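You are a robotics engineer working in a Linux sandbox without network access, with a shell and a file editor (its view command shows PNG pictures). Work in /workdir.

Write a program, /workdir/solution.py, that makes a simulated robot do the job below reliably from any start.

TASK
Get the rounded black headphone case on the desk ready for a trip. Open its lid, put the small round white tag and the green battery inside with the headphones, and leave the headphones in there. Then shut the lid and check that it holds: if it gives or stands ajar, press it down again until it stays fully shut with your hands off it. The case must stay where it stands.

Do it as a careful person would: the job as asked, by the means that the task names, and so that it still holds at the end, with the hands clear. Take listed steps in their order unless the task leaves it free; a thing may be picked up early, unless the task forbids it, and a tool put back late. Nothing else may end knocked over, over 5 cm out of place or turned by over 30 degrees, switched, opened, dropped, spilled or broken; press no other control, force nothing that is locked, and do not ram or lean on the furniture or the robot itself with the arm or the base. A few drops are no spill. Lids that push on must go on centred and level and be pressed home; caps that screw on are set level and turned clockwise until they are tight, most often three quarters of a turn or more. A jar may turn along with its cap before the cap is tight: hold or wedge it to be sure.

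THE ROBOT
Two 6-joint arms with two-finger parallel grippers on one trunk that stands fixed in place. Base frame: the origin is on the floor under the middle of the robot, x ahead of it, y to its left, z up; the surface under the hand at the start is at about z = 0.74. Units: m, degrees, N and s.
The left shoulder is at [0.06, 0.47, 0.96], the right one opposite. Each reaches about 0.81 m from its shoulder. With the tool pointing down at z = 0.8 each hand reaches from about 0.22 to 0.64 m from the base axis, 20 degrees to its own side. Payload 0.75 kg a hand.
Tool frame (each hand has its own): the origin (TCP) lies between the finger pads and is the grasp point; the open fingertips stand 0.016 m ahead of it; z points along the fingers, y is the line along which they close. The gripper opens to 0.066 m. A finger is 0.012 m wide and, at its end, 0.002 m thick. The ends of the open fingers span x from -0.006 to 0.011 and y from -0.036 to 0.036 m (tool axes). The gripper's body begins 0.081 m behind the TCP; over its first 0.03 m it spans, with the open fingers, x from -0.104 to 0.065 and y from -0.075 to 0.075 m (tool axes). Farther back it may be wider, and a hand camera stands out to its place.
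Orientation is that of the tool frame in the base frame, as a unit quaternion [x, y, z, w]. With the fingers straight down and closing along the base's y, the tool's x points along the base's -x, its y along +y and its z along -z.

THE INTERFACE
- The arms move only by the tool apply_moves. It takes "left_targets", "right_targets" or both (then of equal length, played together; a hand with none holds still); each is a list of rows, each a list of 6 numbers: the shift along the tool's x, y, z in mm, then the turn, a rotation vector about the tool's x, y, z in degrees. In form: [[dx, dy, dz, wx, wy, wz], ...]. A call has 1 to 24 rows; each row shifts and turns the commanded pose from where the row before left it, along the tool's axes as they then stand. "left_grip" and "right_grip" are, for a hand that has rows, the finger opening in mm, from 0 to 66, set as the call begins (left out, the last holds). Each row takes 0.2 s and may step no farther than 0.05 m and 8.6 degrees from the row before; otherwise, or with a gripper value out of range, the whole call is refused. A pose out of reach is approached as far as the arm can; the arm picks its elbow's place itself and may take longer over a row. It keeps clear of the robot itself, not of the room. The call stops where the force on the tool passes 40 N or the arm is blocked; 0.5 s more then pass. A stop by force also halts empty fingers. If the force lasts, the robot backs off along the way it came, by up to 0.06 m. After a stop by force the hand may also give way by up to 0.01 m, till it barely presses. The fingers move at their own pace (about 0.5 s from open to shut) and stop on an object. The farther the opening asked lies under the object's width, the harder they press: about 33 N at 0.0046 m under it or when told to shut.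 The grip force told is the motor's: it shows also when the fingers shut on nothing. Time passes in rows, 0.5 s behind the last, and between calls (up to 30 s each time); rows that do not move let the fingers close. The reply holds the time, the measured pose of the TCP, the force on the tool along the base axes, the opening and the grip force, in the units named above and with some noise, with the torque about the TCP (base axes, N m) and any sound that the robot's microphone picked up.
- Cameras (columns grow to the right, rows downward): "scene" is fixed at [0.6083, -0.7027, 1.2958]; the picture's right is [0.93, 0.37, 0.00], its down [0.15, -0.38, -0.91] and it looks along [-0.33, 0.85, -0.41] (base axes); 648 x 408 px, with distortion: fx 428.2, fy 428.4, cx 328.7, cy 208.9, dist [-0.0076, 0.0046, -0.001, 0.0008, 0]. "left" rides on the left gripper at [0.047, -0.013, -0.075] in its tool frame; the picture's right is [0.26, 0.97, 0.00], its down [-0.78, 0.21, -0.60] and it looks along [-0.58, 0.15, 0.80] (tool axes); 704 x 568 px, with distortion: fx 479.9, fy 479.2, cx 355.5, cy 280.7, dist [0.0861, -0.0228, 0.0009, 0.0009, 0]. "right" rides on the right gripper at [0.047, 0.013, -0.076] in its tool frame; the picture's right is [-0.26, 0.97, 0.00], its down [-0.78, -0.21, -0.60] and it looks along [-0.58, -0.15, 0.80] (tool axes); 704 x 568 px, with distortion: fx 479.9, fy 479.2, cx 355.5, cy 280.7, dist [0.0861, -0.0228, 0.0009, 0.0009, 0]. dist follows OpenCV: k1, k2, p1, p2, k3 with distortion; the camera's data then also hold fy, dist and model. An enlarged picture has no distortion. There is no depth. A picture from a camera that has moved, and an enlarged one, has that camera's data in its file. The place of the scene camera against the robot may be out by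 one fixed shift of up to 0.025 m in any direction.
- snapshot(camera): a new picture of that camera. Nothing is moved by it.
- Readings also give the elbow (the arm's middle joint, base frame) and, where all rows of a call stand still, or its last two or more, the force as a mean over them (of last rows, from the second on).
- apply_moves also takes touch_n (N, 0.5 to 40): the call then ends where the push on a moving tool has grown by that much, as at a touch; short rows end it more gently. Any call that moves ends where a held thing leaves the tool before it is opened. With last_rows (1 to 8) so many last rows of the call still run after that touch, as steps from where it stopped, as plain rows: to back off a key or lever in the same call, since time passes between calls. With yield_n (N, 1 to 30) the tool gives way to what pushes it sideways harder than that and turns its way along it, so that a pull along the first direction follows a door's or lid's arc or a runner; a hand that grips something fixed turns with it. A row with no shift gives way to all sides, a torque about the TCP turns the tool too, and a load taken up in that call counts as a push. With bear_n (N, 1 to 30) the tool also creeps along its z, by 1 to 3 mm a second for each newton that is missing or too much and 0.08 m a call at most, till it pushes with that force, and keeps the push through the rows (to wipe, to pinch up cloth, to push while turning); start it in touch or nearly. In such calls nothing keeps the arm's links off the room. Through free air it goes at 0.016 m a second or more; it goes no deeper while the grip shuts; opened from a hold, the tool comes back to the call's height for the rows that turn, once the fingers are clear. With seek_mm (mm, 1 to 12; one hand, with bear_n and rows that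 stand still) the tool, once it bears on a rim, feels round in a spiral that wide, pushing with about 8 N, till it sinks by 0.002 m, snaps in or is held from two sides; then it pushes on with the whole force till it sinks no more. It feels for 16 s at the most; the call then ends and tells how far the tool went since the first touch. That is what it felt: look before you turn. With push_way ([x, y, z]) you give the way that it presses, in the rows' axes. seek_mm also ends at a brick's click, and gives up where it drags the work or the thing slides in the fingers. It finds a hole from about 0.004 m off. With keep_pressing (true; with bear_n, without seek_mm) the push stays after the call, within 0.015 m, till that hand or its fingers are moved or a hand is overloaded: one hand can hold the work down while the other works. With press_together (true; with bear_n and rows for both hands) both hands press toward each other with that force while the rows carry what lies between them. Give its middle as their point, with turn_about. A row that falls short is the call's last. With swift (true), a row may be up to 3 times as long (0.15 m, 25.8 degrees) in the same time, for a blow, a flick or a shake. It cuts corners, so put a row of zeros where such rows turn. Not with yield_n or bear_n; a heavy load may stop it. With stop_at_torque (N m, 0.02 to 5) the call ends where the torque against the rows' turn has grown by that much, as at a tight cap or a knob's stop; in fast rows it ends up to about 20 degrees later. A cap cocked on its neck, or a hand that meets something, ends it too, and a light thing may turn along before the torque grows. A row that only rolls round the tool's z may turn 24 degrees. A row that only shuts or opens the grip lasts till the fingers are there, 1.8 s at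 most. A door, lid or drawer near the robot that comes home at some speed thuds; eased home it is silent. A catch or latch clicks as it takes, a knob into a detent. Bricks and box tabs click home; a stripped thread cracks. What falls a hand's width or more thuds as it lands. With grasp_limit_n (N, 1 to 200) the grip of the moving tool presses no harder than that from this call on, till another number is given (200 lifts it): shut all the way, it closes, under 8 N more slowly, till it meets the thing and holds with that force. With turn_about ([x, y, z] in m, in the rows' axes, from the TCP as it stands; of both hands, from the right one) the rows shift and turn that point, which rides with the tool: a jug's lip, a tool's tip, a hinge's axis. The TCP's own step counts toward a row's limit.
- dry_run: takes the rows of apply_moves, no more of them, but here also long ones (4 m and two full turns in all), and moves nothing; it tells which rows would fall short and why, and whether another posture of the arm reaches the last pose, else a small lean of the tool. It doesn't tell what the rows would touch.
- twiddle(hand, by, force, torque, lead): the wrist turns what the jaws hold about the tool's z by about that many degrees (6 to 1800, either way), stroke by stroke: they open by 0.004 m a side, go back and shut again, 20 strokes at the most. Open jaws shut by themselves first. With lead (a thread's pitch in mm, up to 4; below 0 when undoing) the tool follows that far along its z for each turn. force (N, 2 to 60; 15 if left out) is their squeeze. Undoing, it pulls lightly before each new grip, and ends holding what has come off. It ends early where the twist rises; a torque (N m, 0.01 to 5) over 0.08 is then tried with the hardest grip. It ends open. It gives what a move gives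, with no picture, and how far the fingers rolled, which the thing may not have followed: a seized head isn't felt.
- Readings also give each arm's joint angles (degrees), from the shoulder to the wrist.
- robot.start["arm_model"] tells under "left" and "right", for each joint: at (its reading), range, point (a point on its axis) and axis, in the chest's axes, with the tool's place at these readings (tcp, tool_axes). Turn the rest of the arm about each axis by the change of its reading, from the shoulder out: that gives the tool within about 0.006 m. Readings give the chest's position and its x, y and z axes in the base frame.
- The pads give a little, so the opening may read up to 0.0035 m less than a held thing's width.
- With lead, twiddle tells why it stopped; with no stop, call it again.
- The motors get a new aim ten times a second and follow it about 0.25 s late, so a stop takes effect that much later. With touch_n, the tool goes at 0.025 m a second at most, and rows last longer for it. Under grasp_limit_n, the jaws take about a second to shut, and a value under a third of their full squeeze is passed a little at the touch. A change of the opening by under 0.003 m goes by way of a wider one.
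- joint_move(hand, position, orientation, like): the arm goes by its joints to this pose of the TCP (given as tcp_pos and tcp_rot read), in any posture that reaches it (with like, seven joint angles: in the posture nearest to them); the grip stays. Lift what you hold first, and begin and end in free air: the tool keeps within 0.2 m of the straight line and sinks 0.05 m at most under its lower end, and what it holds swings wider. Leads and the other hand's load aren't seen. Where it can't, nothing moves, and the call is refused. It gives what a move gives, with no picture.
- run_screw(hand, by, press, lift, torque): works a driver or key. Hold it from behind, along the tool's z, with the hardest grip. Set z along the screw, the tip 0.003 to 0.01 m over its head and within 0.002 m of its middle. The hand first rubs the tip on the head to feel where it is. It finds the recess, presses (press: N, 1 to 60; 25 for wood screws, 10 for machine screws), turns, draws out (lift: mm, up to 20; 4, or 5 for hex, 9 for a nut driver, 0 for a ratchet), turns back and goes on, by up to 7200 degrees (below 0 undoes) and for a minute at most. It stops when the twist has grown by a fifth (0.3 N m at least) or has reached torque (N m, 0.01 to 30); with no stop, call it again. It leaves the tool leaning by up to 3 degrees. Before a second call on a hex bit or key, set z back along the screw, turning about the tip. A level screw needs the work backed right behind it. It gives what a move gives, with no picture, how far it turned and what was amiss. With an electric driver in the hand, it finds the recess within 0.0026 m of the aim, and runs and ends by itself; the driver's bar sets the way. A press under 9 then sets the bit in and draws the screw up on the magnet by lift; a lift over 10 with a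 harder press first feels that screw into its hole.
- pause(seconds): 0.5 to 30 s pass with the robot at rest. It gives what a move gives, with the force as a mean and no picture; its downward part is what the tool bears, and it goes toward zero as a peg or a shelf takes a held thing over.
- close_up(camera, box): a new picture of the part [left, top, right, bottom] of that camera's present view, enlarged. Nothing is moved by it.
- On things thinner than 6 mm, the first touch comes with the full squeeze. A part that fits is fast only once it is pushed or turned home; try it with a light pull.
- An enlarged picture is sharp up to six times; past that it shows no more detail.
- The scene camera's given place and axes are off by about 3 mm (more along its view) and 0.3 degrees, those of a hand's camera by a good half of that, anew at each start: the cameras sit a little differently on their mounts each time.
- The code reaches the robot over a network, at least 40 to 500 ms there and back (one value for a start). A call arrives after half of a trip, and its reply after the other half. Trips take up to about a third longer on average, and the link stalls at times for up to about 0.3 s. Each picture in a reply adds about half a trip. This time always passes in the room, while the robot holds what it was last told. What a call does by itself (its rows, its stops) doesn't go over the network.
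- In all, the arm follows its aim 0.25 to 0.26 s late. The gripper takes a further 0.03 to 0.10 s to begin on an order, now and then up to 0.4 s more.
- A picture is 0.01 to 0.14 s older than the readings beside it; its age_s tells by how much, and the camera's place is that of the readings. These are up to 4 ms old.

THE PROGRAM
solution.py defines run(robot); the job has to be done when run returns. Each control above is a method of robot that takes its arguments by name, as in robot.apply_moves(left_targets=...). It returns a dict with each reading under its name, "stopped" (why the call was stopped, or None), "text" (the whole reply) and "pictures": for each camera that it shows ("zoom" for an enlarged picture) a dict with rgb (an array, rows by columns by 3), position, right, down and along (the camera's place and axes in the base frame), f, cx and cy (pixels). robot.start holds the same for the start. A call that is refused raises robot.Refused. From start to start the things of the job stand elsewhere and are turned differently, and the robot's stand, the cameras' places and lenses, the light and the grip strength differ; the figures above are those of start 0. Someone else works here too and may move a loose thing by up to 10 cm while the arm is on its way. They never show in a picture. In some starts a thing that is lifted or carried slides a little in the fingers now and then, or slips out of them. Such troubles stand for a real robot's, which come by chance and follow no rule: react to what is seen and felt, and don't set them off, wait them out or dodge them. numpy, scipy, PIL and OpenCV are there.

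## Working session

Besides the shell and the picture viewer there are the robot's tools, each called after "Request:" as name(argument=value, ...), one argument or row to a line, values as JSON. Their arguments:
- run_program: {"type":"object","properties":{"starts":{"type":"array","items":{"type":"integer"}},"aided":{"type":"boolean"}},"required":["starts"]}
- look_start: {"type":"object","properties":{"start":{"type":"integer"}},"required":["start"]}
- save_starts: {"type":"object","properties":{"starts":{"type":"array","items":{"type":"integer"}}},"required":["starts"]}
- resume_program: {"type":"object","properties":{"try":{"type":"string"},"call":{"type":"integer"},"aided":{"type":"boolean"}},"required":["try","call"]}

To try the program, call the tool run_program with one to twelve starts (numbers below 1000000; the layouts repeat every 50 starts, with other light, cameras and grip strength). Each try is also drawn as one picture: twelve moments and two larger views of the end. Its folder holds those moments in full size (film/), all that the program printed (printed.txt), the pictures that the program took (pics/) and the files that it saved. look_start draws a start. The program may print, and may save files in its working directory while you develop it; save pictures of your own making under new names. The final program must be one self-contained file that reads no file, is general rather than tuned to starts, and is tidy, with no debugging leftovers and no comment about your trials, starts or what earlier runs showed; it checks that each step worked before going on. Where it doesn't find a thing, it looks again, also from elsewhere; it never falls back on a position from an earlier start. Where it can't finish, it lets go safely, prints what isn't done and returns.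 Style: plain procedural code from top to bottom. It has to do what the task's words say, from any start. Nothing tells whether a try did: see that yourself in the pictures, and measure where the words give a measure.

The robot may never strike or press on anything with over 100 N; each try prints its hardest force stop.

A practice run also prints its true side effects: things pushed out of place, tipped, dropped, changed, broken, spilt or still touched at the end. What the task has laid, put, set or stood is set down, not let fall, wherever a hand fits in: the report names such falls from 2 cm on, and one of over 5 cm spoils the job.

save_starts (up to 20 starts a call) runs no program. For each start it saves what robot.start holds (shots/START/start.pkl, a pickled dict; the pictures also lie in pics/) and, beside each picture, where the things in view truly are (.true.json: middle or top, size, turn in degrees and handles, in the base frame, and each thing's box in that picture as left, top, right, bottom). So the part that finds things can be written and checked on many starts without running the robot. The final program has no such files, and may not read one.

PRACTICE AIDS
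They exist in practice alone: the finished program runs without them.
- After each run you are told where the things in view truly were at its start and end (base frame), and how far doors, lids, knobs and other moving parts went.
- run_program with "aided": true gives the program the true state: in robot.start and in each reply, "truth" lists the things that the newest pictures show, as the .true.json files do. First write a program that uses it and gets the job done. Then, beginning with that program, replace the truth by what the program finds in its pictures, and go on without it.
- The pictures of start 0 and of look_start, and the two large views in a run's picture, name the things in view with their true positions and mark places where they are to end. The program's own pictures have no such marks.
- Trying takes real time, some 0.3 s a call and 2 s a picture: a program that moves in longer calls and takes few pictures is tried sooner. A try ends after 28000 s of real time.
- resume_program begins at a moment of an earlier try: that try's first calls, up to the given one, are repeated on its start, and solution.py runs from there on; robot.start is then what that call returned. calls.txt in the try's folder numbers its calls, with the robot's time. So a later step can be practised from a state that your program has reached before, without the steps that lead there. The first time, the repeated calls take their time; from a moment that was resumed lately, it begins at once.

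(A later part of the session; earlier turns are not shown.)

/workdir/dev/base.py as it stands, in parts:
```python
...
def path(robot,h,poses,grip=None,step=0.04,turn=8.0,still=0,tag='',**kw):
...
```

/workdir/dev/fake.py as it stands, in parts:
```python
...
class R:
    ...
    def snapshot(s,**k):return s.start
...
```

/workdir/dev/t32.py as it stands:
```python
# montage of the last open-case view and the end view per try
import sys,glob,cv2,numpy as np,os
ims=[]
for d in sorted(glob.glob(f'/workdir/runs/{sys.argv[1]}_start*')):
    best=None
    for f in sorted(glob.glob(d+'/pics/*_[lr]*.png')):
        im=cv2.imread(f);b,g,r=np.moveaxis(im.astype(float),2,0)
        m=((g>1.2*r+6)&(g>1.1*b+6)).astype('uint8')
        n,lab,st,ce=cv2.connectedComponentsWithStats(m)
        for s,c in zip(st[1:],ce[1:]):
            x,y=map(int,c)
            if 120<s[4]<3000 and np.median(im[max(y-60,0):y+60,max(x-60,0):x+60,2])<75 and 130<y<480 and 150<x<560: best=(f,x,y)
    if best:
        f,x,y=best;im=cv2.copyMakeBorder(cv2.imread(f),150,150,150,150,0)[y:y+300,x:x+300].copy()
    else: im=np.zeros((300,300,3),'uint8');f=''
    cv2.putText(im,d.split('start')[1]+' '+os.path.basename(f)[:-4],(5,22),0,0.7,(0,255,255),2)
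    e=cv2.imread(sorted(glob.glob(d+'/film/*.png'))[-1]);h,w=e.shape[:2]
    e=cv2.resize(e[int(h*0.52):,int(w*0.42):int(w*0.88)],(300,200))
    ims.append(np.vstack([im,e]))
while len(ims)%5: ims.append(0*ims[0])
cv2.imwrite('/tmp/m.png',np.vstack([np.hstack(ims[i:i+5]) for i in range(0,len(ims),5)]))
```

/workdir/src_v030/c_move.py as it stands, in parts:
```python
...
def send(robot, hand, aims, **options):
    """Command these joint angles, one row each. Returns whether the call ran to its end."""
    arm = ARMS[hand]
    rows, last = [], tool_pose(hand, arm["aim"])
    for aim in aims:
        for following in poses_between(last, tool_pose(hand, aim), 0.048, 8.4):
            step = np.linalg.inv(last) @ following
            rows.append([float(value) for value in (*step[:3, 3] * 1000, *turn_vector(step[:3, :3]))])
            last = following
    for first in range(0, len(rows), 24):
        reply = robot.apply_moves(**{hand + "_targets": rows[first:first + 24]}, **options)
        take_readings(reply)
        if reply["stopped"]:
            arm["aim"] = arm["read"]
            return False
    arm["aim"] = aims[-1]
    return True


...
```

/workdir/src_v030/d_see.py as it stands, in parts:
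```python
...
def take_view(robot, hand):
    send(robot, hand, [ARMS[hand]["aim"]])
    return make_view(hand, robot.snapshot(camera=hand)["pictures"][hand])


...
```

View /tmp/m.png

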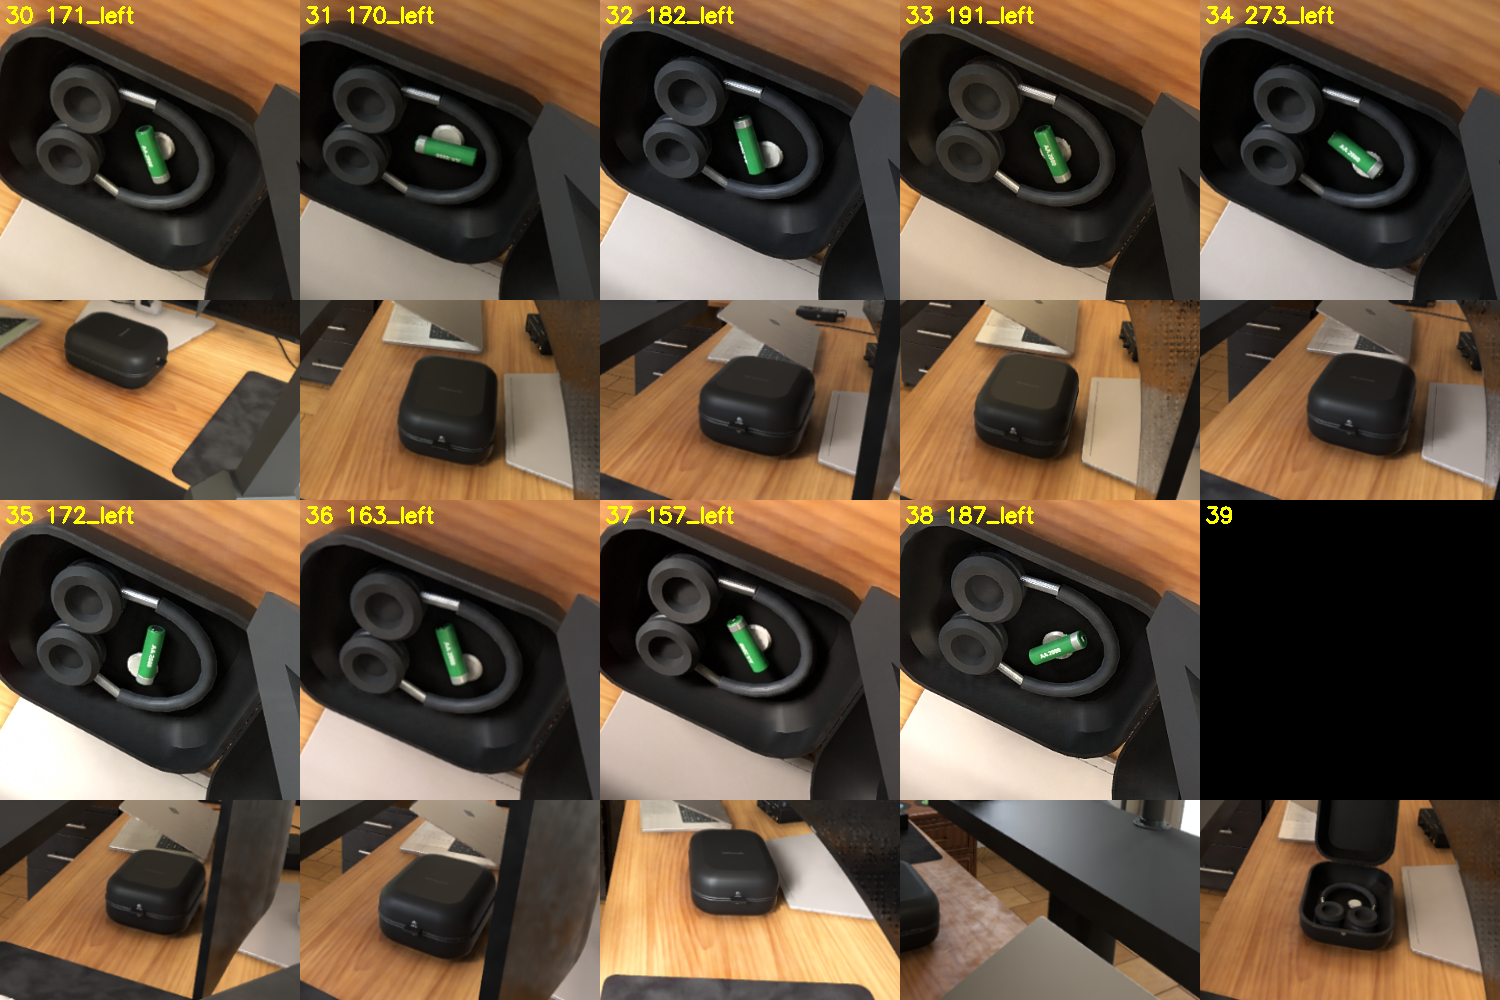

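Request:
run_program(
  starts=[40,41,42,43,44,45,46,47,48,49],
)

```text
start 40: the program ran to its end; ended at 441 s after 203 calls; force stops 0; side effects: none; picture: runs/038_start40/film.png
truly, at the start (base frame, m): headphone case lid middle [0.511, -0.031, 0.816], turned to -0.0 degrees (shut 0.0, open 115.0); plastic token middle [0.29, 0.071, 0.742], turned -68.0 degrees; rechargeable battery middle [0.283, -0.026, 0.747], turned -52.0 degrees; laptop enter key middle [0.475, 0.287, 0.751], slid to -0.0 (shut 0.0, open 0.001)
truly, at the end (base frame, m): headphone case lid middle [0.513, -0.03, 0.816], turned to -0.0 degrees (shut 0.0, open 115.0); laptop lid middle [0.44, 0.405, 0.805], turned to 24.4 degrees (shut 0.0, open 130.0); laptop trackpad middle [0.362, 0.4, 0.751], slid to -0.0 (shut 0.0, open 0.001); drum volume knob middle [0.331, -0.536, 0.804], turned to 180.0 degrees (shut 0.0, open 270.0); left mouse button middle [0.429, -0.452, 0.768], slid to -0.0 (shut 0.0, open 0.001); computer mouse middle [0.402, -0.466, 0.76], turned -89.0 degrees; laptop space bar middle [0.43, 0.404, 0.751], slid to -0.0 (shut 0.0, open 0.001); drum power switch middle [0.321, -0.569, 0.797], slid to 0.0 (shut 0.0, open 0.016); laptop middle [0.428, 0.404, 0.746], turned 8.0 degrees; mouse wheel middle [0.434, -0.466, 0.763], turned to -0.0 degrees (shut 0.0, open 360.0); right mouse button middle [0.43, -0.482, 0.767], slid to -0.0 (shut 0.0, open 0.001); laptop enter key middle [0.475, 0.287, 0.751], slid to -0.0 (shut 0.0, open 0.001); kick tune knob middle [0.379, -0.572, 0.8], turned to 135.0 degrees (shut 0.0, open 270.0); kick decay knob middle [0.377, -0.598, 0.798], turned to 150.0 degrees (shut 0.0, open 270.0); drum voice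 button middle [0.311, -0.613, 0.791], slid to -0.0 (shut 0.0, open 0.002); drum mute button middle [0.339, -0.615, 0.791], slid to -0.0 (shut 0.0, open 0.002)
truly, parts that move: headphone case lid turns from 0 (shut) to 115 (open) degrees: -0 at the start, -0 to 115 on the way, -0 at the end; laptop enter key slides from 0 (shut) to 1 (open) mm: -0 at the start, -0 to -0 on the way, -0 at the end; laptop lid turns from 0 (shut) to 130 (open) degrees: 24.4 at the start, 24.4 to 24.4 on the way, 24.4 at the end; laptop trackpad slides from 0 (shut) to 1 (open) mm: -0 at the start, -0 to -0 on the way, -0 at the end; laptop space bar slides from 0 (shut) to 1 (open) mm: -0 at the start, -0 to -0 on the way, -0 at the end; curved monitor turns from -3 (shut) to 14 (open) degrees: 0 at the start, 0 to 0 on the way, 0 at the end; laptop power key slides from 0 (shut) to 1 (open) mm: -0 at the start, -0 to -0 on the way, -0 at the end; interface line knob turns from 0 (shut) to 270 (open) degrees: 100 at the start, 100 to 100 on the way, 100 at the end
The tag and the battery are packed and the lid is shut.

start 41: the program ran to its end; ended at 394 s after 196 calls; force stops 0; side effects: none; picture: runs/038_start41/film.png
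truly, at the start (base frame, m): headphone case lid middle [0.561, 0.02, 0.816], turned to -0.0 degrees (shut 0.0, open 115.0); plastic token middle [0.343, 0.11, 0.742], turned 110.0 degrees; rechargeable battery middle [0.389, -0.078, 0.747], turned 16.0 degrees
truly, at the end (base frame, m): headphone case lid middle [0.562, 0.02, 0.816], turned to -0.0 degrees (shut 0.0, open 115.0); drum volume knob middle [0.382, -0.486, 0.804], turned to 180.0 degrees (shut 0.0, open 270.0); drum power switch middle [0.371, -0.519, 0.797], slid to 0.0 (shut 0.0, open 0.016); drum swing knob middle [0.437, -0.483, 0.804], turned to 90.0 degrees (shut 0.0, open 270.0); laptop trackpad middle [0.412, 0.45, 0.751], slid to -0.0 (shut 0.0, open 0.001); laptop lid middle [0.49, 0.455, 0.805], turned to 24.4 degrees (shut 0.0, open 130.0); computer mouse middle [0.452, -0.416, 0.76], turned -89.0 degrees; left mouse button middle [0.479, -0.402, 0.768], slid to -0.0 (shut 0.0, open 0.001); drum accent knob middle [0.475, -0.486, 0.804], turned to 90.0 degrees (shut 0.0, open 270.0); drum voice button middle [0.361, -0.563, 0.791], slid to -0.0 (shut 0.0, open 0.002); mouse wheel middle [0.484, -0.415, 0.763], turned to -0.0 degrees (shut 0.0, open 360.0); right mouse button middle [0.48, -0.432, 0.767], slid to -0.0 (shut 0.0, open 0.001); drum mute button middle [0.389, -0.564, 0.791], slid to -0.0 (shut 0.0, open 0.002); drum reverb knob middle [0.513, -0.488, 0.804], turned to 90.0 degrees (shut 0.0, open 270.0); laptop middle [0.478, 0.454, 0.746], turned 8.0 degrees; drum load button middle [0.36, -0.59, 0.788], slid to -0.0 (shut 0.0, open 0.002)
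truly, parts that move: headphone case lid turns from 0 (shut) to 115 (open) degrees: -0 at the start, -0 to 115 on the way, -0 at the end; laptop trackpad slides from 0 (shut) to 1 (open) mm: -0 at the start, -0 to -0 on the way, -0 at the end; laptop lid turns from 0 (shut) to 130 (open) degrees: 24.4 at the start, 24.4 to 24.4 on the way, 24.4 at the end; laptop enter key slides from 0 (shut) to 1 (open) mm: -0 at the start, -0 to -0 on the way, -0 at the end; curved monitor turns from -3 (shut) to 14 (open) degrees: 0 at the start, 0 to 0 on the way, 0 at the end; laptop power key slides from 0 (shut) to 1 (open) mm: -0 at the start, -0 to -0 on the way, -0 at the end; left mouse button slides from 0 (shut) to 1 (open) mm: -0 at the start, -0 to -0 on the way, -0 at the end; right mouse button slides from 0 (shut) to 1 (open) mm: -0 at the start, -0 to -0 on the way, -0 at the end
The tag and the battery are packed and the lid is shut.

start 42: the program ran to its end; ended at 368 s after 166 calls; force stops 0; side effects: none; picture: runs/038_start42/film.png
truly, at the start (base frame, m): headphone case lid middle [0.511, 0.02, 0.816], turned to -0.0 degrees (shut 0.0, open 115.0); plastic token middle [0.276, 0.184, 0.742], turned 47.0 degrees; rechargeable battery middle [0.322, -0.044, 0.747], turned -72.0 degrees; laptop enter key middle [0.475, 0.337, 0.751], slid to -0.0 (shut 0.0, open 0.001); curved monitor middle [0.715, 0.08, 1.043], turned to 0.0 degrees (shut -3.0, open 14.0); laptop lid middle [0.44, 0.455, 0.805], turned to 24.4 degrees (shut 0.0, open 130.0); headphone case middle [0.51, 0.02, 0.763], turned 0.0 degrees
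truly, at the end (base frame, m): headphone case lid middle [0.512, 0.022, 0.816], turned to -0.0 degrees (shut 0.0, open 115.0); drum volume knob middle [0.332, -0.486, 0.804], turned to 180.0 degrees (shut 0.0, open 270.0); drum power switch middle [0.321, -0.519, 0.797], slid to 0.0 (shut 0.0, open 0.016); laptop lid middle [0.44, 0.455, 0.805], turned to 24.4 degrees (shut 0.0, open 130.0); left mouse button middle [0.429, -0.402, 0.768], slid to -0.0 (shut 0.0, open 0.001); computer mouse middle [0.402, -0.416, 0.76], turned -89.0 degrees; drum accent knob middle [0.425, -0.486, 0.804], turned to 90.0 degrees (shut 0.0, open 270.0); laptop trackpad middle [0.362, 0.45, 0.751], slid to -0.0 (shut 0.0, open 0.001); mouse wheel middle [0.434, -0.415, 0.763], turned to -0.0 degrees (shut 0.0, open 360.0); right mouse button middle [0.43, -0.432, 0.767], slid to -0.0 (shut 0.0, open 0.001); drum reverb knob middle [0.463, -0.488, 0.804], turned to 90.0 degrees (shut 0.0, open 270.0); kick decay knob middle [0.378, -0.548, 0.798], turned to 150.0 degrees (shut 0.0, open 270.0); drum voice button middle [0.311, -0.563, 0.791], slid to -0.0 (shut 0.0, open 0.002); drum mute button middle [0.339, -0.564, 0.791], slid to -0.0 (shut 0.0, open 0.002); laptop enter key middle [0.475, 0.337, 0.751], slid to -0.0 (shut 0.0, open 0.001); laptop space bar middle [0.43, 0.454, 0.751], slid to -0.0 (shut 0.0, open 0.001)
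truly, parts that move: headphone case lid turns from 0 (shut) to 115 (open) degrees: -0 at the start, -0 to 115 on the way, -0 at the end; laptop enter key slides from 0 (shut) to 1 (open) mm: -0 at the start, -0 to -0 on the way, -0 at the end; curved monitor turns from -3 (shut) to 14 (open) degrees: 0 at the start, 0 to 0 on the way, 0 at the end; laptop lid turns from 0 (shut) to 130 (open) degrees: 24.4 at the start, 24.4 to 24.4 on the way, 24.4 at the end; laptop trackpad slides from 0 (shut) to 1 (open) mm: -0 at the start, -0 to -0 on the way, -0 at the end; laptop space bar slides from 0 (shut) to 1 (open) mm: -0 at the start, -0 to -0 on the way, -0 at the end; left mouse button slides from 0 (shut) to 1 (open) mm: -0 at the start, -0 to -0 on the way, -0 at the end; laptop power key slides from 0 (shut) to 1 (open) mm: -0 at the start, -0 to -0 on the way, -0 at the end
The tag and the battery are packed and the lid is shut.

start 43: the program ran to its end; ended at 466 s after 214 calls; force stops 0; side effects: none; picture: runs/038_start43/film.png
truly, at the start (base frame, m): headphone case lid middle [0.561, -0.031, 0.816], turned to -0.0 degrees (shut 0.0, open 115.0); plastic token middle [0.437, 0.099, 0.742], turned 62.0 degrees; rechargeable battery middle [0.364, -0.175, 0.747], turned -27.0 degrees
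truly, at the end (base frame, m): headphone case lid middle [0.561, -0.029, 0.816], turned to -0.0 degrees (shut 0.0, open 115.0); laptop trackpad middle [0.412, 0.4, 0.751], slid to -0.0 (shut 0.0, open 0.001); laptop lid middle [0.49, 0.405, 0.805], turned to 24.4 degrees (shut 0.0, open 130.0); drum volume knob middle [0.381, -0.536, 0.804], turned to 180.0 degrees (shut 0.0, open 270.0); drum power switch middle [0.371, -0.569, 0.797], slid to 0.0 (shut 0.0, open 0.016); computer mouse middle [0.452, -0.466, 0.76], turned -89.0 degrees; left mouse button middle [0.479, -0.452, 0.768], slid to -0.0 (shut 0.0, open 0.001); laptop middle [0.478, 0.404, 0.746], turned 8.0 degrees; mouse wheel middle [0.484, -0.466, 0.763], turned to -0.0 degrees (shut 0.0, open 360.0); right mouse button middle [0.48, -0.482, 0.767], slid to -0.0 (shut 0.0, open 0.001); laptop enter key middle [0.525, 0.287, 0.751], slid to -0.0 (shut 0.0, open 0.001); drum voice button middle [0.361, -0.613, 0.791], slid to -0.0 (shut 0.0, open 0.002); drum mute button middle [0.389, -0.615, 0.791], slid to -0.0 (shut 0.0, open 0.002); drum load button middle [0.359, -0.641, 0.788], slid to -0.0 (shut 0.0, open 0.002); drum fill button middle [0.387, -0.642, 0.788], slid to -0.0 (shut 0.0, open 0.002)
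truly, parts that move: headphone case lid turns from 0 (shut) to 115 (open) degrees: -0 at the start, -0 to 115 on the way, -0 at the end; laptop trackpad slides from 0 (shut) to 1 (open) mm: -0 at the start, -0 to -0 on the way, -0 at the end; laptop lid turns from 0 (shut) to 130 (open) degrees: 24.4 at the start, 24.4 to 24.4 on the way, 24.4 at the end; laptop enter key slides from 0 (shut) to 1 (open) mm: -0 at the start, -0 to -0 on the way, -0 at the end; curved monitor turns from -3 (shut) to 14 (open) degrees: 0 at the start, 0 to 0 on the way, 0 at the end; left mouse button slides from 0 (shut) to 1 (open) mm: -0 at the start, -0 to -0 on the way, -0 at the end; laptop space bar slides from 0 (shut) to 1 (open) mm: -0 at the start, -0 to -0 on the way, -0 at the end; mouse wheel turns from 0 (shut) to 360 (open) degrees: -0 at the start, -0 to -0 on the way, -0 at the end
The tag and the battery are packed and the lid is shut.

start 44: the program ran to its end; ended at 475 s after 225 calls; force stops 0; side effects: none; picture: runs/038_start44/film.png
truly, at the start (base frame, m): headphone case lid middle [0.561, 0.019, 0.816], turned to -0.0 degrees (shut 0.0, open 115.0); plastic token middle [0.359, 0.031, 0.742], turned -154.0 degrees; rechargeable battery middle [0.393, 0.079, 0.747], turned 107.0 degrees
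truly, at the end (base frame, m): headphone case lid middle [0.565, 0.016, 0.816], turned to -0.0 degrees (shut 0.0, open 115.0); drum swing knob middle [0.437, -0.483, 0.804], turned to 90.0 degrees (shut 0.0, open 270.0); computer mouse middle [0.452, -0.416, 0.76], turned -89.0 degrees; laptop trackpad middle [0.412, 0.45, 0.751], slid to -0.0 (shut 0.0, open 0.001); left mouse button middle [0.479, -0.402, 0.768], slid to -0.0 (shut 0.0, open 0.001); drum accent knob middle [0.475, -0.486, 0.804], turned to 90.0 degrees (shut 0.0, open 270.0); laptop lid middle [0.49, 0.455, 0.805], turned to 24.4 degrees (shut 0.0, open 130.0); drum voice button middle [0.361, -0.563, 0.791], slid to -0.0 (shut 0.0, open 0.002); right mouse button middle [0.48, -0.432, 0.767], slid to -0.0 (shut 0.0, open 0.001); mouse wheel middle [0.484, -0.416, 0.763], turned to -0.0 degrees (shut 0.0, open 360.0); drum reverb knob middle [0.513, -0.488, 0.804], turned to 90.0 degrees (shut 0.0, open 270.0); drum load button middle [0.359, -0.591, 0.788], slid to -0.0 (shut 0.0, open 0.002); clap tune knob middle [0.486, -0.526, 0.8], turned to 135.0 degrees (shut 0.0, open 270.0); drum fill button middle [0.387, -0.592, 0.788], slid to -0.0 (shut 0.0, open 0.002); laptop middle [0.478, 0.454, 0.746], turned 8.0 degrees; laptop enter key middle [0.525, 0.337, 0.751], slid to -0.0 (shut 0.0, open 0.001)
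truly, parts that move: headphone case lid turns from 0 (shut) to 115 (open) degrees: -0 at the start, -0 to 115 on the way, -0 at the end; laptop trackpad slides from 0 (shut) to 1 (open) mm: -0 at the start, -0 to -0 on the way, -0 at the end; laptop lid turns from 0 (shut) to 130 (open) degrees: 24.4 at the start, 24.4 to 24.4 on the way, 24.4 at the end; laptop enter key slides from 0 (shut) to 1 (open) mm: -0 at the start, -0 to -0 on the way, -0 at the end; curved monitor turns from -3 (shut) to 14 (open) degrees: 0 at the start, 0 to 0 on the way, 0 at the end; laptop power key slides from 0 (shut) to 1 (open) mm: -0 at the start, -0 to -0 on the way, -0 at the end; left mouse button slides from 0 (shut) to 1 (open) mm: -0 at the start, -0 to -0 on the way, -0 at the end; interface line knob turns from 0 (shut) to 270 (open) degrees: 100 at the start, 100 to 100 on the way, 100 at the end
The tag and the battery are packed and the lid is shut.

start 45: the program ran to its end; ended at 364 s after 183 calls; force stops 0; side effects: none; picture: runs/038_start45/film.png
truly, at the start (base frame, m): headphone case lid middle [0.561, -0.08, 0.816], turned to -0.0 degrees (shut 0.0, open 115.0); plastic token middle [0.371, -0.039, 0.742], turned -67.0 degrees; rechargeable battery middle [0.422, -0.085, 0.747], turned 178.0 degrees
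truly, at the end (base frame, m): headphone case lid middle [0.564, -0.081, 0.816], turned to -0.0 degrees (shut 0.0, open 115.0); laptop lid middle [0.49, 0.355, 0.805], turned to 24.4 degrees (shut 0.0, open 130.0); laptop trackpad middle [0.412, 0.35, 0.751], slid to -0.0 (shut 0.0, open 0.001); laptop space bar middle [0.48, 0.354, 0.751], slid to -0.0 (shut 0.0, open 0.001); laptop middle [0.478, 0.354, 0.746], turned 8.0 degrees; drum volume knob middle [0.382, -0.586, 0.804], turned to 180.0 degrees (shut 0.0, open 270.0); left mouse button middle [0.479, -0.502, 0.768], slid to -0.0 (shut 0.0, open 0.001); computer mouse middle [0.452, -0.516, 0.76], turned -89.0 degrees; laptop enter key middle [0.525, 0.237, 0.751], slid to -0.0 (shut 0.0, open 0.001); drum power switch middle [0.371, -0.619, 0.797], slid to 0.0 (shut 0.0, open 0.016); mouse wheel middle [0.484, -0.515, 0.763], turned to -0.0 degrees (shut 0.0, open 360.0); right mouse button middle [0.48, -0.532, 0.767], slid to -0.0 (shut 0.0, open 0.001)
truly, parts that move: headphone case lid turns from 0 (shut) to 115 (open) degrees: -0 at the start, -0 to 115 on the way, -0 at the end; laptop lid turns from 0 (shut) to 130 (open) degrees: 24.4 at the start, 24.4 to 24.4 on the way, 24.4 at the end; laptop trackpad slides from 0 (shut) to 1 (open) mm: -0 at the start, -0 to -0 on the way, -0 at the end; laptop space bar slides from 0 (shut) to 1 (open) mm: -0 at the start, -0 to -0 on the way, -0 at the end; laptop enter key slides from 0 (shut) to 1 (open) mm: -0 at the start, -0 to -0 on the way, -0 at the end; curved monitor turns from -3 (shut) to 14 (open) degrees: 0 at the start, 0 to 0 on the way, 0 at the end; left mouse button slides from 0 (shut) to 1 (open) mm: -0 at the start, -0 to -0 on the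 way, -0 at the end; mouse wheel turns from 0 (shut) to 360 (open) degrees: -0 at the start, -0 to -0 on the way, -0 at the end
The tag and the battery are packed and the lid is shut.

start 46: the program ran to its end; ended at 348 s after 180 calls; force stops 0; side effects: none; picture: runs/038_start46/film.png
truly, at the start (base frame, m): headphone case lid middle [0.561, -0.031, 0.816], turned to -0.0 degrees (shut 0.0, open 115.0); plastic token middle [0.411, 0.056, 0.742], turned 110.0 degrees; rechargeable battery middle [0.349, 0.035, 0.747], turned -17.0 degrees
truly, at the end (base frame, m): headphone case lid middle [0.562, -0.029, 0.816], turned to -0.0 degrees (shut 0.0, open 115.0); laptop trackpad middle [0.412, 0.4, 0.751], slid to -0.0 (shut 0.0, open 0.001); laptop lid middle [0.49, 0.405, 0.805], turned to 24.4 degrees (shut 0.0, open 130.0); drum power switch middle [0.371, -0.569, 0.797], slid to 0.0 (shut 0.0, open 0.016); computer mouse middle [0.452, -0.466, 0.76], turned -89.0 degrees; left mouse button middle [0.479, -0.452, 0.768], slid to -0.0 (shut 0.0, open 0.001); laptop space bar middle [0.48, 0.404, 0.751], slid to -0.0 (shut 0.0, open 0.001); laptop middle [0.478, 0.404, 0.746], turned 8.0 degrees; mouse wheel middle [0.484, -0.466, 0.763], turned to -0.0 degrees (shut 0.0, open 360.0); right mouse button middle [0.48, -0.482, 0.767], slid to -0.0 (shut 0.0, open 0.001); laptop enter key middle [0.525, 0.287, 0.751], slid to -0.0 (shut 0.0, open 0.001); drum voice button middle [0.361, -0.613, 0.791], slid to -0.0 (shut 0.0, open 0.002); snare tune knob middle [0.457, -0.574, 0.8], turned to 135.0 degrees (shut 0.0, open 270.0); drum mute button middle [0.389, -0.615, 0.791], slid to -0.0 (shut 0.0, open 0.002); drum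 reverb knob middle [0.513, -0.538, 0.804], turned to 90.0 degrees (shut 0.0, open 270.0); drum load button middle [0.359, -0.641, 0.788], slid to -0.0 (shut 0.0, open 0.002)
truly, parts that move: headphone case lid turns from 0 (shut) to 115 (open) degrees: -0 at the start, -0 to 115 on the way, -0 at the end; laptop trackpad slides from 0 (shut) to 1 (open) mm: -0 at the start, -0 to -0 on the way, -0 at the end; laptop lid turns from 0 (shut) to 130 (open) degrees: 24.4 at the start, 24.4 to 24.4 on the way, 24.4 at the end; laptop space bar slides from 0 (shut) to 1 (open) mm: -0 at the start, -0 to -0 on the way, -0 at the end; laptop enter key slides from 0 (shut) to 1 (open) mm: -0 at the start, -0 to -0 on the way, -0 at the end; curved monitor turns from -3 (shut) to 14 (open) degrees: 0 at the start, 0 to 0 on the way, 0 at the end; laptop power key slides from 0 (shut) to 1 (open) mm: -0 at the start, -0 to -0 on the way, -0 at the end; left mouse button slides from 0 (shut) to 1 (open) mm: -0 at the start, -0 to -0 on the way, -0 at the end
The tag and the battery are packed and the lid is shut.

start 47: the program ran to its end; ended at 376 s after 194 calls; force stops 0; side effects: none; picture: runs/038_start47/film.png
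truly, at the start (base frame, m): headphone case lid middle [0.561, -0.081, 0.816], turned to -0.0 degrees (shut 0.0, open 115.0); plastic token middle [0.398, 0.086, 0.742], turned -117.0 degrees; rechargeable battery middle [0.366, -0.16, 0.747], turned 23.0 degrees
truly, at the end (base frame, m): headphone case lid middle [0.562, -0.078, 0.816], turned to -0.0 degrees (shut 0.0, open 115.0); laptop lid middle [0.49, 0.355, 0.805], turned to 24.4 degrees (shut 0.0, open 130.0); laptop trackpad middle [0.412, 0.35, 0.751], slid to -0.0 (shut 0.0, open 0.001); laptop space bar middle [0.48, 0.354, 0.751], slid to -0.0 (shut 0.0, open 0.001); laptop middle [0.478, 0.354, 0.746], turned 8.0 degrees; drum volume knob middle [0.381, -0.586, 0.804], turned to 180.0 degrees (shut 0.0, open 270.0); left mouse button middle [0.479, -0.502, 0.768], slid to -0.0 (shut 0.0, open 0.001); laptop enter key middle [0.525, 0.237, 0.751], slid to -0.0 (shut 0.0, open 0.001); computer mouse middle [0.452, -0.516, 0.76], turned -89.0 degrees; drum power switch middle [0.371, -0.619, 0.797], slid to 0.0 (shut 0.0, open 0.016); mouse wheel middle [0.484, -0.516, 0.763], turned to -0.0 degrees (shut 0.0, open 360.0); right mouse button middle [0.479, -0.532, 0.767], slid to -0.0 (shut 0.0, open 0.001); drum accent knob middle [0.475, -0.586, 0.804], turned to 90.0 degrees (shut 0.0, open 270.0)
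truly, parts that move: headphone case lid turns from 0 (shut) to 115 (open) degrees: -0 at the start, -0 to 115 on the way, -0 at the end; laptop lid turns from 0 (shut) to 130 (open) degrees: 24.4 at the start, 24.4 to 24.4 on the way, 24.4 at the end; laptop trackpad slides from 0 (shut) to 1 (open) mm: -0 at the start, -0 to -0 on the way, -0 at the end; laptop space bar slides from 0 (shut) to 1 (open) mm: -0 at the start, -0 to -0 on the way, -0 at the end; laptop enter key slides from 0 (shut) to 1 (open) mm: -0 at the start, -0 to -0 on the way, -0 at the end; curved monitor turns from -3 (shut) to 14 (open) degrees: 0 at the start, 0 to 0 on the way, 0 at the end; laptop power key slides from 0 (shut) to 1 (open) mm: -0 at the start, -0 to -0 on the way, -0 at the end; interface line knob turns from 0 (shut) to 270 (open) degrees: 100 at the start, 100 to 100 on the way, 100 at the end
The tag and the battery are packed and the lid is shut.

start 48: the program ran to its end; ended at 340 s after 179 calls; force stops 0; side effects: none; picture: runs/038_start48/film.png
truly, at the start (base frame, m): headphone case lid middle [0.511, -0.031, 0.816], turned to -0.0 degrees (shut 0.0, open 115.0); plastic token middle [0.378, 0.042, 0.742], turned -28.0 degrees; rechargeable battery middle [0.37, -0.132, 0.747], turned -28.0 degrees; headphone case middle [0.51, -0.03, 0.763], turned 0.0 degrees
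truly, at the end (base frame, m): headphone case lid middle [0.512, -0.031, 0.816], turned to -0.0 degrees (shut 0.0, open 115.0); laptop lid middle [0.44, 0.405, 0.805], turned to 24.4 degrees (shut 0.0, open 130.0); laptop trackpad middle [0.362, 0.4, 0.751], slid to -0.0 (shut 0.0, open 0.001); drum volume knob middle [0.331, -0.536, 0.804], turned to 180.0 degrees (shut 0.0, open 270.0); laptop space bar middle [0.43, 0.404, 0.751], slid to -0.0 (shut 0.0, open 0.001); left mouse button middle [0.429, -0.452, 0.768], slid to -0.0 (shut 0.0, open 0.001); laptop middle [0.428, 0.404, 0.746], turned 8.0 degrees; computer mouse middle [0.402, -0.466, 0.76], turned -89.0 degrees; drum power switch middle [0.321, -0.569, 0.797], slid to 0.0 (shut 0.0, open 0.016); laptop enter key middle [0.475, 0.287, 0.751], slid to -0.0 (shut 0.0, open 0.001); mouse wheel middle [0.434, -0.466, 0.763], turned to -0.0 degrees (shut 0.0, open 360.0); right mouse button middle [0.43, -0.482, 0.767], slid to -0.0 (shut 0.0, open 0.001); kick decay knob middle [0.377, -0.598, 0.798], turned to 150.0 degrees (shut 0.0, open 270.0); drum voice button middle [0.311, -0.613, 0.791], slid to -0.0 (shut 0.0, open 0.002); drum mute button middle [0.339, -0.615, 0.791], slid to -0.0 (shut 0.0, open 0.002); drum delay knob middle [0.5, -0.541, 0.804], turned to 90.0 degrees (shut 0.0, open 270.0)
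truly, parts that move: headphone case lid turns from 0 (shut) to 115 (open) degrees: -0 at the start, -0 to 115 on the way, -0 at the end; laptop lid turns from 0 (shut) to 130 (open) degrees: 24.4 at the start, 24.4 to 24.4 on the way, 24.4 at the end; laptop trackpad slides from 0 (shut) to 1 (open) mm: -0 at the start, -0 to -0 on the way, -0 at the end; laptop space bar slides from 0 (shut) to 1 (open) mm: -0 at the start, -0 to -0 on the way, -0 at the end; laptop enter key slides from 0 (shut) to 1 (open) mm: -0 at the start, -0 to -0 on the way, -0 at the end; curved monitor turns from -3 (shut) to 14 (open) degrees: 0 at the start, 0 to 0 on the way, 0 at the end; left mouse button slides from 0 (shut) to 1 (open) mm: -0 at the start, -0 to -0 on the way, -0 at the end; monitor input button slides from 0 (shut) to 2 (open) mm: -0 at the start, -0 to -0 on the way, -0 at the end
The tag and the battery are packed and the lid is shut.

start 49: the program ran to its end; ended at 399 s after 212 calls; force stops 0; side effects: none; picture: runs/038_start49/film.png
truly, at the start (base frame, m): headphone case lid middle [0.511, 0.02, 0.816], turned to -0.0 degrees (shut 0.0, open 115.0); plastic token middle [0.425, 0.23, 0.742], turned 174.0 degrees; rechargeable battery middle [0.397, 0.0, 0.747], turned -164.0 degrees; laptop enter key middle [0.475, 0.337, 0.751], slid to -0.0 (shut 0.0, open 0.001); laptop lid middle [0.44, 0.455, 0.805], turned to 24.4 degrees (shut 0.0, open 130.0); curved monitor middle [0.715, 0.08, 1.043], turned to 0.0 degrees (shut -3.0, open 14.0); headphone case middle [0.51, 0.02, 0.763], turned 0.0 degrees; laptop trackpad middle [0.362, 0.45, 0.751], slid to -0.0 (shut 0.0, open 0.001)
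truly, at the end (base frame, m): headphone case lid middle [0.513, 0.017, 0.816], turned to -0.0 degrees (shut 0.0, open 115.0); drum volume knob middle [0.332, -0.486, 0.804], turned to 180.0 degrees (shut 0.0, open 270.0); drum power switch middle [0.321, -0.519, 0.797], slid to 0.0 (shut 0.0, open 0.016); left mouse button middle [0.429, -0.402, 0.768], slid to -0.0 (shut 0.0, open 0.001); drum accent knob middle [0.425, -0.486, 0.804], turned to 90.0 degrees (shut 0.0, open 270.0); laptop lid middle [0.44, 0.455, 0.805], turned to 24.4 degrees (shut 0.0, open 130.0); computer mouse middle [0.402, -0.416, 0.76], turned -89.0 degrees; mouse wheel middle [0.434, -0.415, 0.763], turned to -0.0 degrees (shut 0.0, open 360.0); right mouse button middle [0.43, -0.432, 0.767], slid to -0.0 (shut 0.0, open 0.001); laptop trackpad middle [0.362, 0.45, 0.751], slid to -0.0 (shut 0.0, open 0.001); drum voice button middle [0.311, -0.563, 0.791], slid to -0.0 (shut 0.0, open 0.002); drum reverb knob middle [0.463, -0.488, 0.804], turned to 90.0 degrees (shut 0.0, open 270.0); drum mute button middle [0.339, -0.564, 0.791], slid to -0.0 (shut 0.0, open 0.002); laptop enter key middle [0.475, 0.337, 0.751], slid to -0.0 (shut 0.0, open 0.001); kick pan knob middle [0.376, -0.573, 0.796], turned to 135.0 degrees (shut 0.0, open 270.0); laptop space bar middle [0.43, 0.454, 0.751], slid to -0.0 (shut 0.0, open 0.001)
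truly, parts that move: headphone case lid turns from 0 (shut) to 115 (open) degrees: -0 at the start, -0 to 115 on the way, -0 at the end; laptop enter key slides from 0 (shut) to 1 (open) mm: -0 at the start, -0 to -0 on the way, -0 at the end; laptop lid turns from 0 (shut) to 130 (open) degrees: 24.4 at the start, 24.4 to 24.4 on the way, 24.4 at the end; curved monitor turns from -3 (shut) to 14 (open) degrees: 0 at the start, 0 to 0 on the way, 0 at the end; laptop trackpad slides from 0 (shut) to 1 (open) mm: -0 at the start, -0 to -0 on the way, -0 at the end; laptop space bar slides from 0 (shut) to 1 (open) mm: -0 at the start, -0 to -0 on the way, -0 at the end; laptop power key slides from 0 (shut) to 1 (open) mm: -0 at the start, -0 to -0 on the way, -0 at the end; interface line knob turns from 0 (shut) to 270 (open) degrees: 100 at the start, 100 to 100 on the way, 100 at the end
The tag and the battery are packed and the lid is shut.
```

```bash
cd /workdir; python3 dev/t32.py 038
```

```text
(no output)
```

View /tmp/m.png

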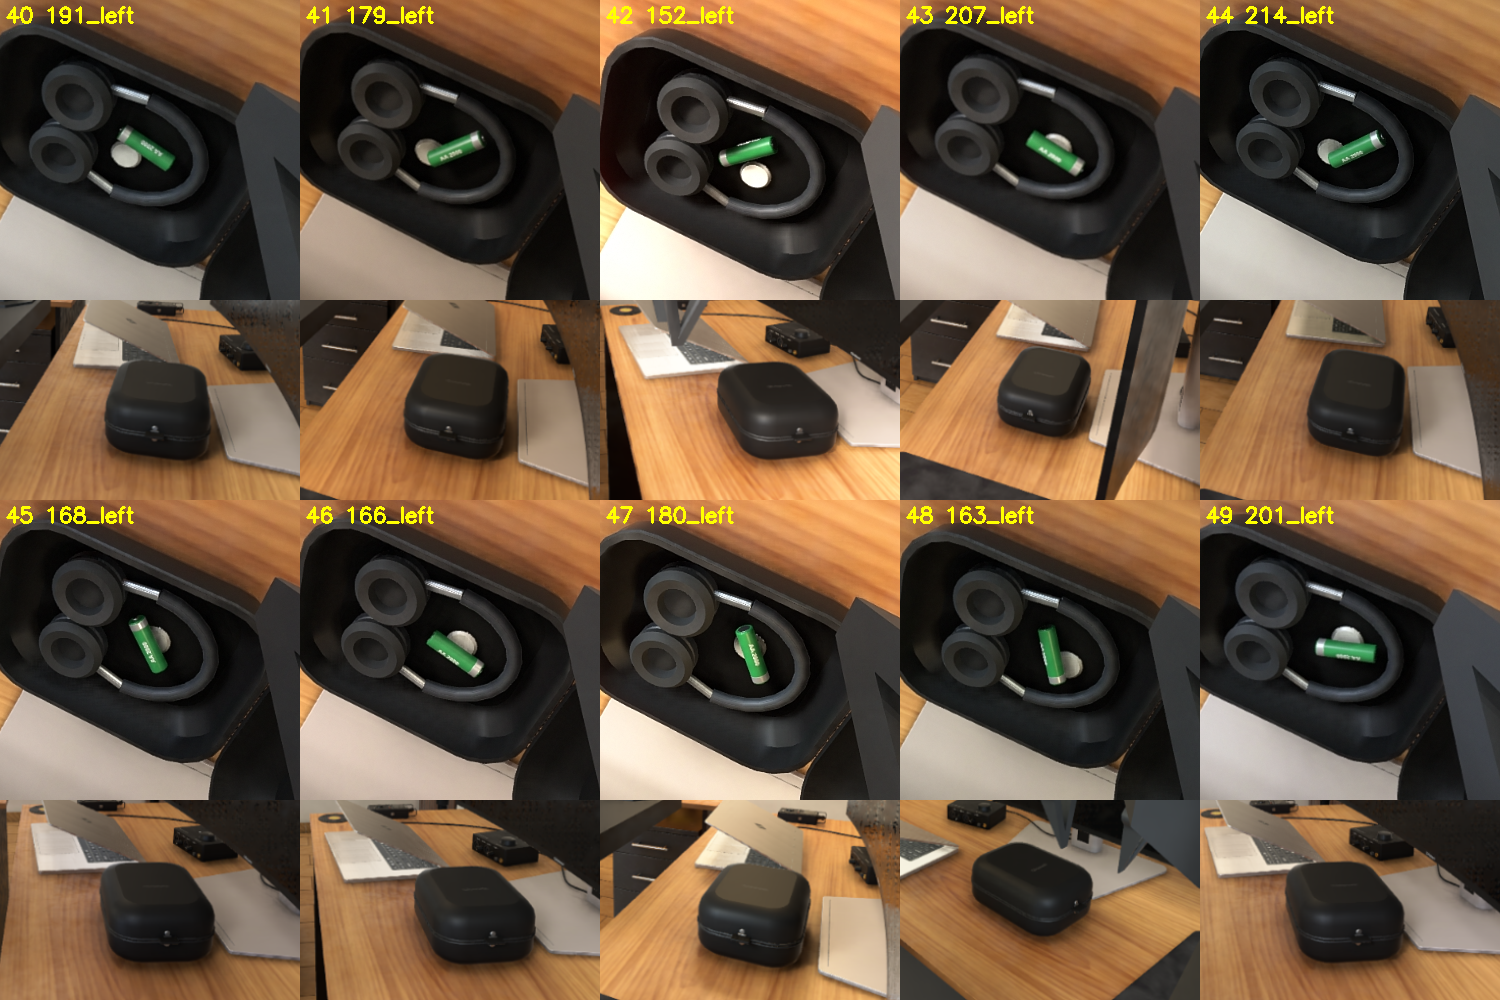

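```bash
cd /workdir; cat > dev/t33.py <<'EOF'
import sys,glob,cv2,numpy as np,os
rows=[]
for s in sys.argv[2:]:
    d=f'/workdir/runs/{sys.argv[1]}_start{s}'
    fs=[f for f in sorted(glob.glob(d+'/pics/*_[lr]*.png')) if int(os.path.basename(f)[:3])>39]
    ims=[]
    for f in fs:
        im=cv2.resize(cv2.imread(f),(176,142),interpolation=cv2.INTER_AREA);cv2.putText(im,s+':'+os.path.basename(f)[:5],(3,135),0,0.5,(0,255,255),1);ims.append(im)
    while len(ims)%10: ims.append(0*ims[0])
    rows+=[np.hstack(ims[i:i+10]) for i in range(0,len(ims),10)]
cv2.imwrite('/tmp/m.png',np.vstack(rows))
EOF
for s in 40 41 42 43 44 45 46 47 48 49; do echo $s $(ls runs/038_start$s/pics/*.png | wc -l); done; python3 dev/t33.py 038 40 43 44 49
```

```text
40 29
41 28
42 26
43 32
44 32
45 26
46 26
47 28
48 28
49 29
```

View /tmp/m.png

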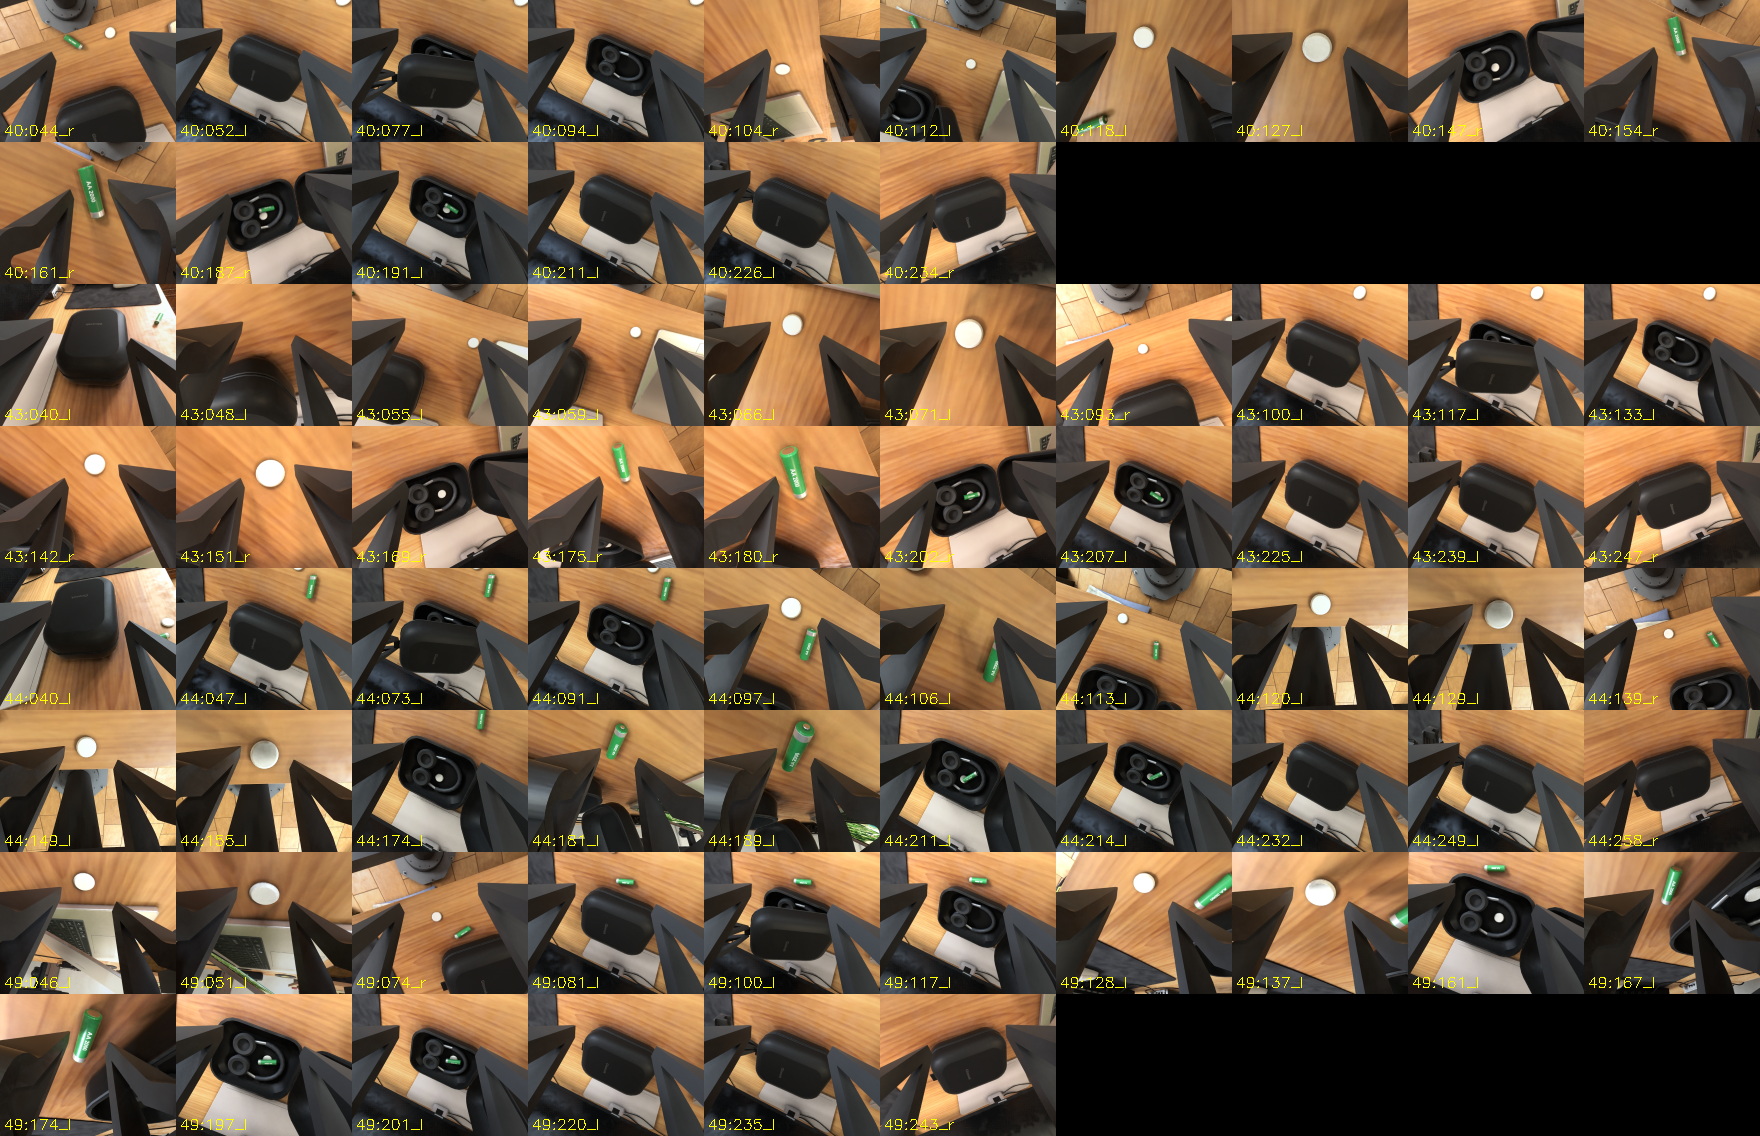

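```bash
cd /workdir; awk 'NR>=84 && NR<=125' runs/038_start44/calls.txt | sed 's/apply_moves/m/; s/snapshot/SNAP/' | tr '\n' ';'; python3 dev/t33.py 038 41 47 48; cat > /tmp/probe.py <<'EOF'
def run(robot):
    print(robot.start.get("text","")[:330])
    r = robot.snapshot(camera="left")
    print([t for t in r.get("truth", []) if 'token' in t['name']])
EOF
```

```text
84 176.1 s m;85 176.4 s SNAP;86 178.6 s m;87 179.8 s m;88 182.3 s m;89 184.4 s m;90 185.4 s m;91 185.7 s SNAP;92 196.8 s m;93 201.2 s m;94 203.1 s m;95 204.1 s m;96 205.1 s m;97 205.5 s SNAP;98 207.7 s m;99 209.0 s m;100 210.2 s m;101 211.4 s m;102 212.7 s m;103 213.9 s m;104 214.9 s m;105 215.3 s SNAP;106 217.5 s m;107 218.8 s m;108 220.4 s m;109 226.1 s m;110 230.3 s m;111 234.2 s m;112 235.2 s m;113 235.5 s SNAP;114 245.5 s m;115 251.2 s m;116 255.2 s m;117 256.8 s m;118 257.9 s m;119 259.1 s m;120 260.3 s m;121 261.4 s m;122 261.7 s SNAP;123 263.8 s m;124 265.1 s m;125 266.3 s m;
```

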